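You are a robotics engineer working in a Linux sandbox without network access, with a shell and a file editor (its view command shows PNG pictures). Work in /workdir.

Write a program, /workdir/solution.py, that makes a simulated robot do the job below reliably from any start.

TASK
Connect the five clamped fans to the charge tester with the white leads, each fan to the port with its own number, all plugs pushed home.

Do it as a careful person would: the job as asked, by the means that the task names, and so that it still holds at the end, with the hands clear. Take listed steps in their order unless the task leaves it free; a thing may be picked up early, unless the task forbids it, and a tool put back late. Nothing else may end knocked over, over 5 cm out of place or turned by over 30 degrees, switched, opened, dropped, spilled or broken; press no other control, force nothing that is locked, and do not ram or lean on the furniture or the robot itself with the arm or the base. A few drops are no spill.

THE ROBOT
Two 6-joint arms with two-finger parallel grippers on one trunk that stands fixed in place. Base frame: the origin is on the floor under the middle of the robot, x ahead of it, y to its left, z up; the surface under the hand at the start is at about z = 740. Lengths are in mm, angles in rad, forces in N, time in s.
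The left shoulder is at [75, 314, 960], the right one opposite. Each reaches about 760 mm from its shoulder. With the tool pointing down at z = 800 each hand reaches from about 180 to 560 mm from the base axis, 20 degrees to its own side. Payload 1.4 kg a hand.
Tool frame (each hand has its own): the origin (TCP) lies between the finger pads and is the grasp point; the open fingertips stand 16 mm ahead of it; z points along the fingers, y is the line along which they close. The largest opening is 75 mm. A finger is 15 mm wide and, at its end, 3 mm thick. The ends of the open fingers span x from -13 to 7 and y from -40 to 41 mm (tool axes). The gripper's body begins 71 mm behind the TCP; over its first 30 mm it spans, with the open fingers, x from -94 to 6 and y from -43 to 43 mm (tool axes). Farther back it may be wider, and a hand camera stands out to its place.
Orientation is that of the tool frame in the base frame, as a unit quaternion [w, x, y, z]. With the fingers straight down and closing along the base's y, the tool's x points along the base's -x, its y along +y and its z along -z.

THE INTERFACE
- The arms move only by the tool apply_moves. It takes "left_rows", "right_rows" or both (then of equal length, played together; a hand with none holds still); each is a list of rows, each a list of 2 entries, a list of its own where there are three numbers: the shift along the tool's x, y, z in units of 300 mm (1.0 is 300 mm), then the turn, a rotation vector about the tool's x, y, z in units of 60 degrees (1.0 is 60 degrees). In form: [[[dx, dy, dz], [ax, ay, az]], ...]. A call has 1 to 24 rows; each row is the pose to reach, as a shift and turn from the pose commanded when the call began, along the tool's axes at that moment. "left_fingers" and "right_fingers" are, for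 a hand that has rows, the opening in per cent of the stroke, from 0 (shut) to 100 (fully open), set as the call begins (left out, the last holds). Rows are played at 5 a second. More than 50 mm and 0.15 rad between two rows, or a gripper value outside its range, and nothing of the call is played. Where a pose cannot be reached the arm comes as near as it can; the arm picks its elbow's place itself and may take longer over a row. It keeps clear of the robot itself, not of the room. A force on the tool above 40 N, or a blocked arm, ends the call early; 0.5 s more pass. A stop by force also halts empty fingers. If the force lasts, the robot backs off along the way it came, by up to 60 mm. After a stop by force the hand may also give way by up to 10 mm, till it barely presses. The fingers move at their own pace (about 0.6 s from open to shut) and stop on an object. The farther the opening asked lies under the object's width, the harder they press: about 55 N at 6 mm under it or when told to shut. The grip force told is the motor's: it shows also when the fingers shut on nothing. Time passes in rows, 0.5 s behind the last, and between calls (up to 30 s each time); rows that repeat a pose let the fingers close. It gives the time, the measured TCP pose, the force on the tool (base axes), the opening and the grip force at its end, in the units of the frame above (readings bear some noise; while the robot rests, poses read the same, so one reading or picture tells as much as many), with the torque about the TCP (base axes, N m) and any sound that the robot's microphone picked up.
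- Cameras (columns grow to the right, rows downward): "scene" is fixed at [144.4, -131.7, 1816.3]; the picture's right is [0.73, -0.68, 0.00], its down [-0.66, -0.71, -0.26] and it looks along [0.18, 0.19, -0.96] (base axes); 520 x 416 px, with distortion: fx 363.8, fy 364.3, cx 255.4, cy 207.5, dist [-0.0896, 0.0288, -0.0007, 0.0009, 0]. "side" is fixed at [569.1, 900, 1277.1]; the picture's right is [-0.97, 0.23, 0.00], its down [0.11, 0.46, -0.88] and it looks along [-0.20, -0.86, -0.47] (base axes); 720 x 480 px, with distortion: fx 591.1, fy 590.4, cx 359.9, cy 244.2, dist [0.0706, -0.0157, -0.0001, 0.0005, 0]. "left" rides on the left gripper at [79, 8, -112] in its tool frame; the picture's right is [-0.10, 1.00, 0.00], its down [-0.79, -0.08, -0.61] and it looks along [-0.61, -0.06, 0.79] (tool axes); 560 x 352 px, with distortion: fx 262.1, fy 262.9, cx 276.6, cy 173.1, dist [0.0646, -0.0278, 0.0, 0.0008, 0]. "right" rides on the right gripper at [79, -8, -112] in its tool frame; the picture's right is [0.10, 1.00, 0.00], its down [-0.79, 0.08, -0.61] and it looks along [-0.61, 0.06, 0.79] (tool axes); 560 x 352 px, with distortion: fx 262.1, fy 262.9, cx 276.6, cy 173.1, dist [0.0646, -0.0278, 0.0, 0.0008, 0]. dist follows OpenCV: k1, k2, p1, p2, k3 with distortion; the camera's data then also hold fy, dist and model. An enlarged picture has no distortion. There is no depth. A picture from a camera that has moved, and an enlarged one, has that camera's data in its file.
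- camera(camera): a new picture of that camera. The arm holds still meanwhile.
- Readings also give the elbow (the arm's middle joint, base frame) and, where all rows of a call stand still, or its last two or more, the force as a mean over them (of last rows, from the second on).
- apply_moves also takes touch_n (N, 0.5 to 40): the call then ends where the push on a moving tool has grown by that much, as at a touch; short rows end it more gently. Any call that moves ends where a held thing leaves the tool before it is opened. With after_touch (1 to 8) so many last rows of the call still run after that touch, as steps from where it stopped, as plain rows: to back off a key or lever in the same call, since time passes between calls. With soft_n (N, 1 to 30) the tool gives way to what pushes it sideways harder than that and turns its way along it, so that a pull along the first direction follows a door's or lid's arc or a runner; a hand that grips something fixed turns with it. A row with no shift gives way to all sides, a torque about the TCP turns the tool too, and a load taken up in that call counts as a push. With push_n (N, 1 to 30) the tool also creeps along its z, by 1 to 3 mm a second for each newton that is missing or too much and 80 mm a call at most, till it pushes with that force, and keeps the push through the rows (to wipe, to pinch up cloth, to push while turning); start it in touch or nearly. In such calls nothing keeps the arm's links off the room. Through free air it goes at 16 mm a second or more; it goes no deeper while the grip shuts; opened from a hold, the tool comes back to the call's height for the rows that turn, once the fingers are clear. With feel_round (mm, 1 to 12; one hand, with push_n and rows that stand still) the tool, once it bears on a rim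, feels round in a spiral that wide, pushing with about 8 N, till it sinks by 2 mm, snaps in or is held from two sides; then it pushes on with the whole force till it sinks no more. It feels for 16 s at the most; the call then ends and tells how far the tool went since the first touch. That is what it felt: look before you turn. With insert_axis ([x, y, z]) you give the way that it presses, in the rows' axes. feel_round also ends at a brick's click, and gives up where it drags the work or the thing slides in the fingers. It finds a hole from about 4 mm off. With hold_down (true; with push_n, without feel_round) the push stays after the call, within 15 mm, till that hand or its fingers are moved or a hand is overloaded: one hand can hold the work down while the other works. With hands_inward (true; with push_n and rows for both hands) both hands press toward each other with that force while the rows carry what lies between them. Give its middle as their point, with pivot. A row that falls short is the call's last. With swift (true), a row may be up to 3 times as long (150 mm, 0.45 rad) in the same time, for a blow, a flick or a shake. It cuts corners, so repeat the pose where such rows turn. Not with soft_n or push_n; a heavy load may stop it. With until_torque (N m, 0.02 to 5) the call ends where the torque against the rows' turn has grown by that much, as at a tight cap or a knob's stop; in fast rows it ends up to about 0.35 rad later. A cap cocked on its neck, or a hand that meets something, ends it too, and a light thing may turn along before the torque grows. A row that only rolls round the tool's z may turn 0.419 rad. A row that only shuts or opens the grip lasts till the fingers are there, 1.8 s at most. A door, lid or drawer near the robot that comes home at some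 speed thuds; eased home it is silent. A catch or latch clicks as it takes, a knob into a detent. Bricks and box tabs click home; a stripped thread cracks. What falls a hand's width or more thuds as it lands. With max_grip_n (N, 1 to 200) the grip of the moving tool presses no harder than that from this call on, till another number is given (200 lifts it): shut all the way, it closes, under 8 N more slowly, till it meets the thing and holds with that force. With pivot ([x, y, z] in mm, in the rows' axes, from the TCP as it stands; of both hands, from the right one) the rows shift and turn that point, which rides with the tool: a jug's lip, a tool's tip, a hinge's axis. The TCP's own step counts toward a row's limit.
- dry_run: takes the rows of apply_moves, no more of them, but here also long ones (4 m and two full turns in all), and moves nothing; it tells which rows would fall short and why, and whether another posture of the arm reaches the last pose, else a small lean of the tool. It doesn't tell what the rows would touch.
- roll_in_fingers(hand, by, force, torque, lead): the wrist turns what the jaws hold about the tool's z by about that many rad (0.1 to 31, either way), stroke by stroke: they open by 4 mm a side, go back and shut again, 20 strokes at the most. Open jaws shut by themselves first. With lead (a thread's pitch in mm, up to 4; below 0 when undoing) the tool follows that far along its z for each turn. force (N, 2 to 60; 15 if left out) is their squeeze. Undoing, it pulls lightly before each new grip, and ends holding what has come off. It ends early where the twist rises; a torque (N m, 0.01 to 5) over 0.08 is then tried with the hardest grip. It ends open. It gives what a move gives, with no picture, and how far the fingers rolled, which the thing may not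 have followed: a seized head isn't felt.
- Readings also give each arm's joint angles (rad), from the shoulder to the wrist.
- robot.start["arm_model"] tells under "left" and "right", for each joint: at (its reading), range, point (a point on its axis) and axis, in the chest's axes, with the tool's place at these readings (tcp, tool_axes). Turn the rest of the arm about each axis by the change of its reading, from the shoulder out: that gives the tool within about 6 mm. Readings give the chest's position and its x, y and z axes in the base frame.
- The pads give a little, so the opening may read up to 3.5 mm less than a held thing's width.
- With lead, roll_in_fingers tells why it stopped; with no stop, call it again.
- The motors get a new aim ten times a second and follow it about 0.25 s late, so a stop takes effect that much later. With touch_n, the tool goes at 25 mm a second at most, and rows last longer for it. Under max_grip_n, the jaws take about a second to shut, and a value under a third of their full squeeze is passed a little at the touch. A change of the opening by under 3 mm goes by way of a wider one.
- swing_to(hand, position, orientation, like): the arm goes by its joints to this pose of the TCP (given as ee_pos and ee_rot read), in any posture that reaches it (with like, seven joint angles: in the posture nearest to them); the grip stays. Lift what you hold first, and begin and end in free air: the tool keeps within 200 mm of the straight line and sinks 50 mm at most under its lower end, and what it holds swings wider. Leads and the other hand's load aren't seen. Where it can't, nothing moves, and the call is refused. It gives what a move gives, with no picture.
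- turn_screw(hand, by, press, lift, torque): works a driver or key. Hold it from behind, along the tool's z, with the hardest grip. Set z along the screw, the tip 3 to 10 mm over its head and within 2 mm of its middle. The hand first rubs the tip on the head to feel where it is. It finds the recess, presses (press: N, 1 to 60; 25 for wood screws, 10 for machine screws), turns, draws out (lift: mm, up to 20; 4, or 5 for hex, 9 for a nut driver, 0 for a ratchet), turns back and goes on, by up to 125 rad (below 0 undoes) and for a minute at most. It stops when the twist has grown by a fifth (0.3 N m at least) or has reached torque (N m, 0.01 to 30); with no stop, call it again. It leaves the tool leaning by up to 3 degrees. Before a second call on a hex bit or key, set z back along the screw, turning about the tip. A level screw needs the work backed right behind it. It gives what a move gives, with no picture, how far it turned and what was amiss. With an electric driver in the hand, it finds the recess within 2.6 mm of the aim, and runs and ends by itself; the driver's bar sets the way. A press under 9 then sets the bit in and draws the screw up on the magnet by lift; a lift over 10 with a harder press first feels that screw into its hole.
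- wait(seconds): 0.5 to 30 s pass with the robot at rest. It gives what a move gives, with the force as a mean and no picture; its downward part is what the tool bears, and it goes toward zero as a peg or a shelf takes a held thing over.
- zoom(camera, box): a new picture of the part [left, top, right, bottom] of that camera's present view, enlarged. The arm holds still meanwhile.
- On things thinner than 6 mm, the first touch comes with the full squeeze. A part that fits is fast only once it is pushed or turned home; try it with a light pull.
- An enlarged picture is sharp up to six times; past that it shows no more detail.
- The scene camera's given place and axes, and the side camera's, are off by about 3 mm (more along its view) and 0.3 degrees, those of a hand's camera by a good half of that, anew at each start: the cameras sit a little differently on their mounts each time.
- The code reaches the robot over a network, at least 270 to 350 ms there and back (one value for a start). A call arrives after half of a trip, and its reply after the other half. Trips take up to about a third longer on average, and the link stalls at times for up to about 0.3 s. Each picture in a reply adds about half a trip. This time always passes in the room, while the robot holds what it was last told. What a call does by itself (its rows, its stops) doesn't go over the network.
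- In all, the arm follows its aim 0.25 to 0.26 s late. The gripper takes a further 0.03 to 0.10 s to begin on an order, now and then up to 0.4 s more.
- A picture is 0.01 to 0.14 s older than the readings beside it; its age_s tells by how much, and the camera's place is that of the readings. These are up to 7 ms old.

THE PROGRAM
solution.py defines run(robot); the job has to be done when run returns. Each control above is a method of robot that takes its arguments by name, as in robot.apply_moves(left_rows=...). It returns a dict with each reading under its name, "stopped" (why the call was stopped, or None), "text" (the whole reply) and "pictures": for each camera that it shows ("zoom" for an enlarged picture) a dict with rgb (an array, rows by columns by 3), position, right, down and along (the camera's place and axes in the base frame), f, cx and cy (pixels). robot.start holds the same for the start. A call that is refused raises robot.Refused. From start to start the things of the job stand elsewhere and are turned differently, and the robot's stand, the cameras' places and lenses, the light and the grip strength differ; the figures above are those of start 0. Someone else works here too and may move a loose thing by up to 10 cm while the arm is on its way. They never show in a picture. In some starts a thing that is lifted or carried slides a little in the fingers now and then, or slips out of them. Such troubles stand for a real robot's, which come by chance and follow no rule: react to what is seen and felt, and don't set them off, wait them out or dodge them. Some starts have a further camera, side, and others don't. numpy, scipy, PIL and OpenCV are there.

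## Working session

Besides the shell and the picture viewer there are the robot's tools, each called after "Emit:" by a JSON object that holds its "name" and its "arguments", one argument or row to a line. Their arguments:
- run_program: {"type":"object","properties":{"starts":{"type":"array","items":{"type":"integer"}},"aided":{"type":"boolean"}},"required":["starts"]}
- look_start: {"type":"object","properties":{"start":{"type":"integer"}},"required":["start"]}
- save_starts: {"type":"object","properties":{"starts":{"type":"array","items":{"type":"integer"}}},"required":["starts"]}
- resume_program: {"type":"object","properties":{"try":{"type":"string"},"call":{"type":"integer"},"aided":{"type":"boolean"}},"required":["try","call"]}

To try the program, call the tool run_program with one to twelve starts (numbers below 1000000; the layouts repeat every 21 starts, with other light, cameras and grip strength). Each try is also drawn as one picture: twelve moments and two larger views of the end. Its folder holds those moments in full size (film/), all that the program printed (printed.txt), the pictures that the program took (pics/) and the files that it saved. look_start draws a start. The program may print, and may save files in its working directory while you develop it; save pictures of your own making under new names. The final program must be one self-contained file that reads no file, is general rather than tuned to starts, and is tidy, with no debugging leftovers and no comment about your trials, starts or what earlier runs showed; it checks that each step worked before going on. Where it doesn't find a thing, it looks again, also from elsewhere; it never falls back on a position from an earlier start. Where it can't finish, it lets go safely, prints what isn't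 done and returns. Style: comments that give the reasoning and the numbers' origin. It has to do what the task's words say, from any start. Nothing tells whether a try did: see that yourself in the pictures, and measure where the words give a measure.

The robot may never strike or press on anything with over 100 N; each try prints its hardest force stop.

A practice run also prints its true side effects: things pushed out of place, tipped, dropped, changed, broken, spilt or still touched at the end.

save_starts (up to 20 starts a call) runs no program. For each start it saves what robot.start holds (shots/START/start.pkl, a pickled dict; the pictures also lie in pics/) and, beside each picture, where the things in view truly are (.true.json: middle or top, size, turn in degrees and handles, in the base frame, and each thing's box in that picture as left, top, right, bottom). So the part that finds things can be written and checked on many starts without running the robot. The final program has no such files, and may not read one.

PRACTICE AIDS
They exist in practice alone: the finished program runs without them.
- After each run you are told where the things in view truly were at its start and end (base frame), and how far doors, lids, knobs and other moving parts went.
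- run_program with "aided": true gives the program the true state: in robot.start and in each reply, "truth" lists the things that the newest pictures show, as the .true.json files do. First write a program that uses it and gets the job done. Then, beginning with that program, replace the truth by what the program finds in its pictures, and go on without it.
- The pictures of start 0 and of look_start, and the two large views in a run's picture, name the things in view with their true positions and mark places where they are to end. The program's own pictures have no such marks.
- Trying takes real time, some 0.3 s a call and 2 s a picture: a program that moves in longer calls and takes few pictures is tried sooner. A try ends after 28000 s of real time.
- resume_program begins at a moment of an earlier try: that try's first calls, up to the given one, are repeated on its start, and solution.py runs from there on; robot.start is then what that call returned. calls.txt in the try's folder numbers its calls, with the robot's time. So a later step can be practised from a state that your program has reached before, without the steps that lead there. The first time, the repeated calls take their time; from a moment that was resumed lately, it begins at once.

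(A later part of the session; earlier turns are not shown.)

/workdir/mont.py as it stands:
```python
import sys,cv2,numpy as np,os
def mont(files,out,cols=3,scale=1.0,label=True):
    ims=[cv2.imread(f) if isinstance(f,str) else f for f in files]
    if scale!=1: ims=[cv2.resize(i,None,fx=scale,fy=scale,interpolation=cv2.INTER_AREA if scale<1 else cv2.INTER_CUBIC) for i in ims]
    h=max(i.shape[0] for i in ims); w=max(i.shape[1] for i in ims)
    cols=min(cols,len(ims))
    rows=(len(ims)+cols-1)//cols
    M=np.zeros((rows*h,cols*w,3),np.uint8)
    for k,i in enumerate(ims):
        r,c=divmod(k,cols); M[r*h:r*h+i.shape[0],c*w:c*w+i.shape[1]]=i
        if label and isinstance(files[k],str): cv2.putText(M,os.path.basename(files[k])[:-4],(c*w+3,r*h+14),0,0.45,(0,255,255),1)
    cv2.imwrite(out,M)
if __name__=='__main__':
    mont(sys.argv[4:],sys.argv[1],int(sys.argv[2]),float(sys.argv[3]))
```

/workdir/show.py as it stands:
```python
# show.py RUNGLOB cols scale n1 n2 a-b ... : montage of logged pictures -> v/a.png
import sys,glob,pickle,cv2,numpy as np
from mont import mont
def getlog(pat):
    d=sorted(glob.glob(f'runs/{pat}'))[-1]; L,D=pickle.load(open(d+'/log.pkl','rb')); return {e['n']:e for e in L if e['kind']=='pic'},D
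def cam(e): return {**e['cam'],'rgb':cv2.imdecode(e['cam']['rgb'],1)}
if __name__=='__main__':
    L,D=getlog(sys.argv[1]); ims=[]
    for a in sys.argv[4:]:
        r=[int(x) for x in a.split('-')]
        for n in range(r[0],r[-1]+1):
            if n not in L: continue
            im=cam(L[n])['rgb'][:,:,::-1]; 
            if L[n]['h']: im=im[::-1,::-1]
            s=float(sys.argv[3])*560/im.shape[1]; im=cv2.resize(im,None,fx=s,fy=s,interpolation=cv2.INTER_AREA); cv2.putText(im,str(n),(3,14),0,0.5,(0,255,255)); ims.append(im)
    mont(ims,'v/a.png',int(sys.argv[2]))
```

Emit:
{"name": "run_program", "arguments": {
  "starts": [1,4],
  "aided": true
}}

```text
start 1: the program ran to its end; ended at 232 s after 97 calls; force stops 0; side effects: usb lead c is still touched; picture: runs/015_start1/film.png
truly, at the start (base frame, mm): charging lead middle [401.0, 508.0, 742.0]; wide plug middle [486.0, 545.0, 744.0], turned -79.0 degrees; small plug middle [494.0, 504.0, 744.0], turned -79.0 degrees; charging lead middle [375.0, 427.0, 742.0]; wide plug middle [468.0, 425.0, 744.0], turned -104.0 degrees; small plug middle [457.0, 384.0, 744.0], turned -104.0 degrees; charging lead middle [485.0, 306.0, 742.0]; wide plug middle [578.0, 304.0, 744.0], turned -105.0 degrees; small plug middle [567.0, 263.0, 744.0], turned -105.0 degrees; charging lead middle [461.0, -159.0, 742.0]; wide plug middle [554.0, -183.0, 744.0], turned -126.0 degrees; small plug middle [529.0, -217.0, 744.0], turned -126.0 degrees; charging lead middle [399.0, -292.0, 742.0]; wide plug middle [492.0, -301.0, 744.0], turned -108.0 degrees; small plug middle [479.0, -340.0, 744.0], turned -108.0 degrees
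truly, at the end (base frame, mm): charging lead middle [401.0, 508.0, 742.0]; wide plug middle [486.0, 545.0, 744.0], turned -79.0 degrees; small plug middle [494.0, 504.0, 744.0], turned -79.0 degrees; charging lead middle [375.0, 427.0, 742.0]; wide plug middle [468.0, 425.0, 744.0], turned -104.0 degrees; small plug middle [457.0, 384.0, 744.0], turned -104.0 degrees; charging lead middle [420.0, 71.0, 791.0]; wide plug middle [483.0, 130.0, 750.0], turned -64.0 degrees; small plug middle [515.0, 69.0, 826.0], turned -91.0 degrees; charging lead middle [461.0, -159.0, 742.0]; wide plug middle [554.0, -183.0, 744.0], turned -126.0 degrees; small plug middle [529.0, -217.0, 744.0], turned -126.0 degrees; charging lead middle [399.0, -292.0, 742.0]; wide plug middle [492.0, -301.0, 744.0], turned -108.0 degrees; small plug middle [479.0, -340.0, 744.0], turned -108.0 degrees

start 4: the program ran to its end; ended at 247 s after 99 calls; force stops 0; side effects: none; picture: runs/015_start4/film.png
truly, at the start (base frame, mm): charging lead middle [482.0, 456.0, 742.0]; wide plug middle [568.0, 420.0, 744.0], turned -126.0 degrees; small plug middle [543.0, 386.0, 744.0], turned -126.0 degrees; charging lead middle [294.0, 298.0, 742.0]; wide plug middle [381.0, 328.0, 744.0], turned -84.0 degrees; small plug middle [385.0, 286.0, 744.0], turned -84.0 degrees; charging lead middle [380.0, 196.0, 742.0]; wide plug middle [462.0, 180.0, 744.0], turned -100.0 degrees; small plug middle [455.0, 138.0, 744.0], turned -100.0 degrees; charging lead middle [398.0, -267.0, 742.0]; wide plug middle [480.0, -223.0, 744.0], turned -75.0 degrees; small plug middle [491.0, -264.0, 744.0], turned -75.0 degrees; charging lead middle [356.0, -392.0, 742.0]; wide plug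 middle [448.0, -410.0, 744.0], turned -114.0 degrees; small plug middle [430.0, -448.0, 744.0], turned -114.0 degrees
truly, at the end (base frame, mm): charging lead middle [482.0, 456.0, 742.0]; wide plug middle [568.0, 420.0, 744.0], turned -126.0 degrees; small plug middle [543.0, 386.0, 744.0], turned -126.0 degrees; charging lead middle [294.0, 298.0, 742.0]; wide plug middle [381.0, 328.0, 744.0], turned -84.0 degrees; small plug middle [385.0, 286.0, 744.0], turned -84.0 degrees; charging lead middle [380.0, 196.0, 742.0]; wide plug middle [462.0, 180.0, 744.0], turned -100.0 degrees; small plug middle [455.0, 138.0, 744.0], turned -100.0 degrees; charging lead middle [398.0, -267.0, 742.0]; wide plug middle [480.0, -223.0, 744.0], turned -75.0 degrees; small plug middle [491.0, -264.0, 744.0], turned -75.0 degrees; charging lead middle [356.0, -392.0, 742.0]; wide plug middle [448.0, -410.0, 744.0], turned -114.0 degrees; small plug middle [430.0, -448.0, 744.0], turned -114.0 degrees
```

```bash
cd /workdir && for s in 1 4; do grep -E 'TEXT|TRUE|Error' runs/015_start$s/log.txt | cut -c8-170; done; cat > tag.py <<'E'
# tag.py TAG cols width RUN... : montage of pictures logged with that tag
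from show import *
ims=[]
for r in sys.argv[4:]:
    L,D=getlog(r)
    for e in L.values():
        if e['tag'] in sys.argv[1].split(','):
            im=cam(e)['rgb'][:,:,::-1]
            if e['h']: im=im[::-1,::-1]
            s=int(sys.argv[3])/im.shape[1]; im=cv2.resize(im,None,fx=s,fy=s,interpolation=cv2.INTER_AREA); cv2.putText(im,r.split('start')[-1]+':'+str(e['n']),(3,14),0,0.5,(0,255,255)); ims.append(im)
mont(ims,'v/a.png',int(sys.argv[2]))
E
python3 tag.py lay 4 400 015_start1 015_start4
```

```text
TRUE hang [ 89.6  94.6 -21.4] 143.00 65 [737.0, 770.0]
TRUE hang [ 89.6  94.6 -21.4] 143.00 65 [737.0, 770.0]
TRUE hang [ 89.6  94.6 -21.4] 143.00 66 [737.0, 770.0]
TRUE hang [ 89.6  94.6 -21.4] 143.00 66 [737.0, 770.0]
TRUE hang [ 89.6  94.6 -21.4] 143.00 66 [737.0, 770.0]
TRUE hang [ 89.6  94.6 -21.4] 143.00 66 [737.0, 770.0]
TRUE hang -50 0 [ 89.6 106.6 -16.4] 117.00 45 [738.0, 779.0]
TRUE hang 40 0 [ 97.6  90.6 -26.4] 74.00 72 [737.0, 762.0]
TRUE hang 0 40 [130.6   8.6   7.6] 168.00 3 [762.0, 804.0]
TRUE a top [ 73.6  42.6 -22.4] 118.00 60 [737.0, 770.0]
TRUE a [ 94.6  49.6 -24.4] 13.00 63 [737.0, 764.0]
TRUE b top [ 96.6  73.6 -23.4] 130.00 63 [737.0, 768.0]
TRUE b [ 93.6  50.6 -24.4] 17.00 62 [737.0, 764.0]
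TRUE c top [103.6  77.6 -22.4] 96.00 61 [737.0, 770.0]
TRUE c [107.6  73.6 -25.4] 0.00 67 [737.0, 762.0]
TRUE d top [109.6  91.6 -19.4] 130.00 44 [737.0, 774.0]
TRUE d [ 99.6  72.6 -25.4] 23.00 65 [737.0, 763.0]
TRUE e top [ 91.6  73.6 -21.4] 125.00 65 [737.0, 771.0]
TRUE e [ 93.6  58.6 -24.4] 15.00 62 [737.0, 765.0]
TRUE f top [ 92.6  47.6 -22.4] 129.00 67 [737.0, 769.0]
TRUE f [ 98.6  39.6 -27.4] 48.00 72 [737.0, 759.0]
TRUE g top [ 99.6  71.6 -20.4] 92.00 55 [736.0, 774.0]
TRUE g [ 98.6  73.6 -25.4] 11.00 64 [737.0, 764.0]
TRUE a top [ 92.6  69.6 -20.4] 136.00 60 [737.0, 773.0]
TRUE a [ 95.6  58.6 -25.4] 23.00 64 [737.0, 764.0]
TRUE hang [ 52.7 210.2 -28.4] -10.00 90 [740.0, 749.0]
TRUE hang [ 52.7 210.2 -28.4] -10.00 90 [740.0, 749.0]
TRUE hang [ 52.7 210.2 -28.4] -10.00 90 [740.0, 749.0]
TRUE hang [ 52.7 210.2 -28.4] -10.00 90 [740.0, 749.0]
TRUE hang [ 52.7 210.2 -28.4] -10.00 90 [740.0, 749.0]
TRUE hang [ 52.7 210.2 -28.4] -10.00 90 [740.0, 749.0]
TRUE hang -50 0 [ 52.7 210.2 -28.4] -10.00 90 [740.0, 749.0]
TRUE hang 40 0 [ 52.7 210.2 -28.4] -10.00 90 [740.0, 749.0]
TRUE hang 0 40 [ 52.7 210.2 -28.4] -10.00 90 [740.0, 749.0]
TRUE a top [ 52.7 210.2 -28.4] -10.00 90 [740.0, 749.0]
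TRUE a [ 52.7 210.2 -28.4] -10.00 90 [740.0, 749.0]
TRUE b top [ 52.7 210.2 -28.4] -10.00 90 [740.0, 749.0]
TRUE b [ 52.7 210.2 -28.4] -10.00 90 [740.0, 749.0]
TRUE c top [ 52.7 210.2 -28.4] -10.00 90 [740.0, 749.0]
TRUE c [ 52.7 210.2 -28.4] -10.00 90 [740.0, 749.0]
TRUE d top [ 52.7 210.2 -28.4] -10.00 90 [740.0, 749.0]
TRUE d [ 52.7 210.2 -28.4] -10.00 90 [740.0, 749.0]
TRUE e top [ 52.7 210.2 -28.4] -10.00 90 [740.0, 749.0]
TRUE e [ 52.7 210.2 -28.4] -10.00 90 [740.0, 749.0]
TRUE f top [ 52.7 210.2 -28.4] -10.00 90 [740.0, 749.0]
TRUE f [ 52.7 210.2 -28.4] -10.00 90 [740.0, 749.0]
TRUE g top [ 52.7 210.2 -28.4] -10.00 90 [740.0, 749.0]
TRUE g [ 52.7 210.2 -28.4] -10.00 90 [740.0, 749.0]
TRUE a top [ 52.7 210.2 -28.4] -10.00 90 [740.0, 749.0]
TRUE a [ 52.7 210.2 -28.4] -10.00 90 [740.0, 749.0]
```

View /workdir/v/a.png

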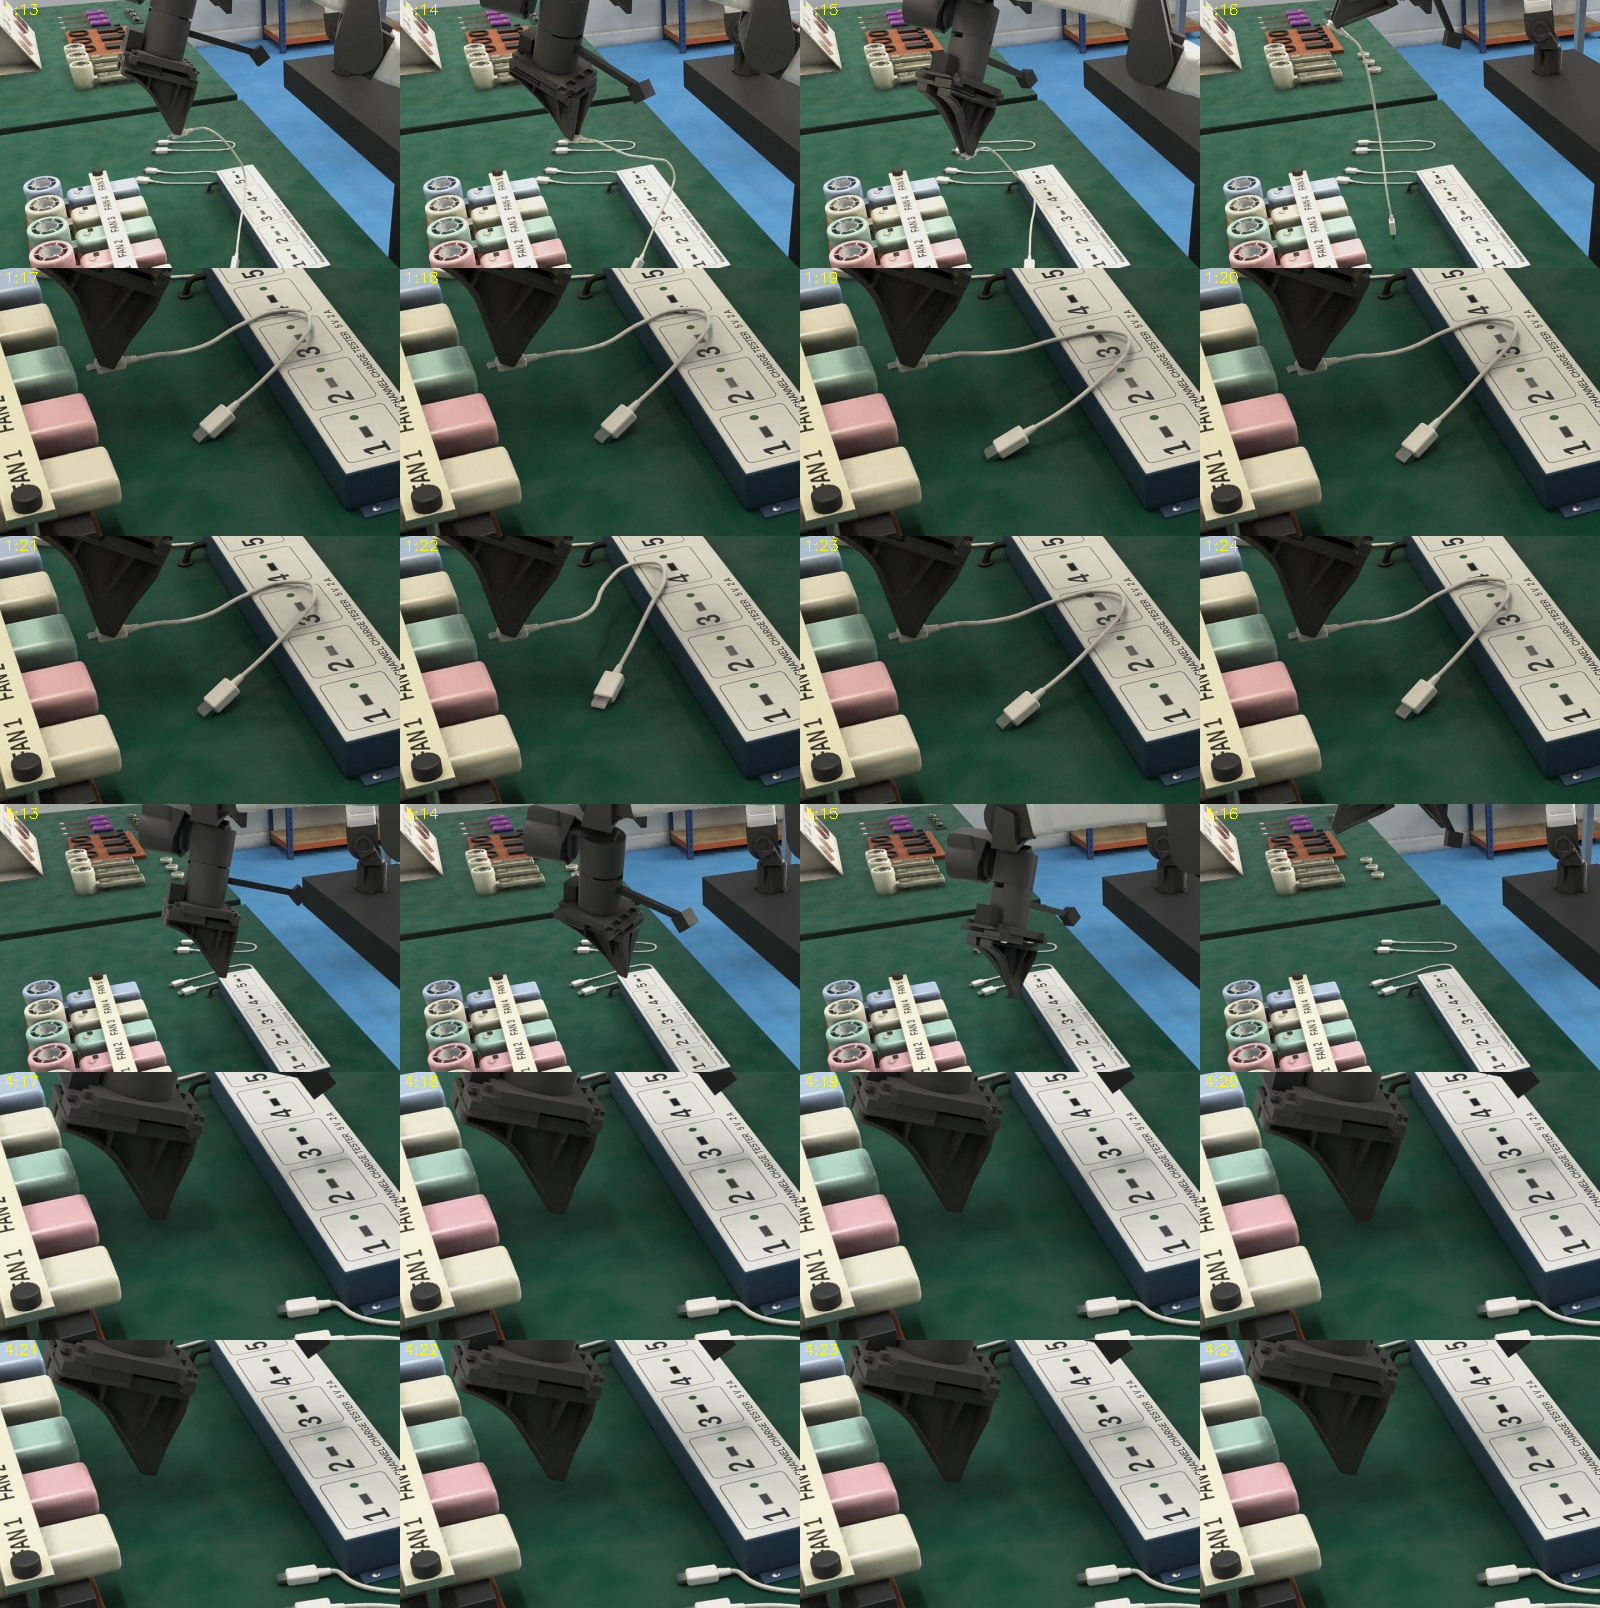

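```bash
cd /workdir && ls -la . src runs
```

```text
.:
total 244
drwxr-xr-x  8 agent agent  4096 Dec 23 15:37 .
drwxr-xr-x 22 root  root   4096 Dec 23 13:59 ..
-rw-r--r--  1 agent agent  1154 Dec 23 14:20 an1.py
-rw-r--r--  1 agent agent  1312 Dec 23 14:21 an2.py
-rw-r--r--  1 agent agent  1593 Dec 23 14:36 an3.py
-rw-r--r--  1 agent agent  1370 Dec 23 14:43 an4.py
-rw-r--r--  1 agent agent   590 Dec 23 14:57 an5.py
-rw-r--r--  1 agent agent   600 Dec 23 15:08 an6.py
-rw-r--r--  1 agent agent   815 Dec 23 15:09 an7.py
-rw-r--r--  1 agent agent  1785 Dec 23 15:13 an8.py
-rw-r--r--  1 agent agent  3411 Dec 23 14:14 base0.py
-rw-r--r--  1 agent agent 90967 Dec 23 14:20 cal.pkl
-rw-r--r--  1 agent agent   816 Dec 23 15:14 dv.py
-rw-r--r--  1 agent agent  1861 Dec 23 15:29 exp.py
-rw-r--r--  1 agent agent  4105 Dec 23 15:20 expc.py
-rw-r--r--  1 agent agent  1508 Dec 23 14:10 kin.py
-rw-r--r--  1 agent agent    87 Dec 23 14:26 mk.sh
-rw-r--r--  1 agent agent   802 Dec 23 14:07 mont.py
drwxr-xr-x  2 agent agent  4096 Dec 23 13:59 pics
drwxr-xr-x 29 agent agent  4096 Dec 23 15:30 runs
drwxr-xr-x 22 agent agent  4096 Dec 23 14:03 shots
-rw-r--r--  1 agent agent   876 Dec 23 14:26 show.py
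-rw-r--r--  1 agent agent 28532 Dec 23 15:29 solution.py
drwxr-xr-x  2 agent agent  4096 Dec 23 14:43 src
drwxr-xr-x  3 agent agent  4096 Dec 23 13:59 start0
-rw-r--r--  1 agent agent   530 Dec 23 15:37 tag.py
-rw-r--r--  1 agent agent  4754 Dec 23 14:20 trk.py
-rw-r--r--  1 agent agent  1360 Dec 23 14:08 util.py
drwxr-xr-x  2 agent agent  4096 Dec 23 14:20 v

runs:
total 116
drwxr-xr-x 29 agent agent 4096 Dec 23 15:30 .
drwxr-xr-x  8 agent agent 4096 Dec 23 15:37 ..
drwxr-xr-x  4 agent agent 4096 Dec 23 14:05 002_start0
drwxr-xr-x  4 agent agent 4096 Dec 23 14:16 003_start0
drwxr-xr-x  4 agent agent 4096 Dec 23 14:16 003_start1
drwxr-xr-x  4 agent agent 4096 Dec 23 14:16 003_start3
drwxr-xr-x  4 agent agent 4096 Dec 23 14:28 004_start0
drwxr-xr-x  4 agent agent 4096 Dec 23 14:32 005_start0
drwxr-xr-x  4 agent agent 4096 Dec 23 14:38 006_start0
drwxr-xr-x  4 agent agent 4096 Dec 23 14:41 007_start0
drwxr-xr-x  4 agent agent 4096 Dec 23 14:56 008_start0
drwxr-xr-x  4 agent agent 4096 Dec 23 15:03 009_start0
drwxr-xr-x  4 agent agent 4096 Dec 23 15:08 010_start0
drwxr-xr-x  4 agent agent 4096 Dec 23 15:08 010_start1
drwxr-xr-x  4 agent agent 4096 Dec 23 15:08 010_start3
drwxr-xr-x  4 agent agent 4096 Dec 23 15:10 011_start11
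drwxr-xr-x  4 agent agent 4096 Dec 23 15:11 011_start14
drwxr-xr-x  4 agent agent 4096 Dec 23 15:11 011_start18
drwxr-xr-x  4 agent agent 4096 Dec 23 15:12 011_start2
drwxr-xr-x  4 agent agent 4096 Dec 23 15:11 011_start5
drwxr-xr-x  4 agent agent 4096 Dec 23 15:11 011_start8
drwxr-xr-x  4 agent agent 4096 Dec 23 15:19 012_start0
drwxr-xr-x  4 agent agent 4096 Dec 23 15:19 012_start3
drwxr-xr-x  4 agent agent 4096 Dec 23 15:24 013_start0
drwxr-xr-x  4 agent agent 4096 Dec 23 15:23 013_start3
drwxr-xr-x  4 agent agent 4096 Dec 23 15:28 014_start0
drwxr-xr-x  4 agent agent 4096 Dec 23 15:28 014_start3
drwxr-xr-x  4 agent agent 4096 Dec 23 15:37 015_start1
drwxr-xr-x  4 agent agent 4096 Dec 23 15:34 015_start4

src:
total 36
drwxr-xr-x 2 agent agent  4096 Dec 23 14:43 .
drwxr-xr-x 8 agent agent  4096 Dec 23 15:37 ..
-rw-r--r-- 1 agent agent 17487 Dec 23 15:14 a_core.py
-rw-r--r-- 1 agent agent  3682 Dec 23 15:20 b_plug.py
-rw-r--r-- 1 agent agent  1397 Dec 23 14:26 dev.py
```

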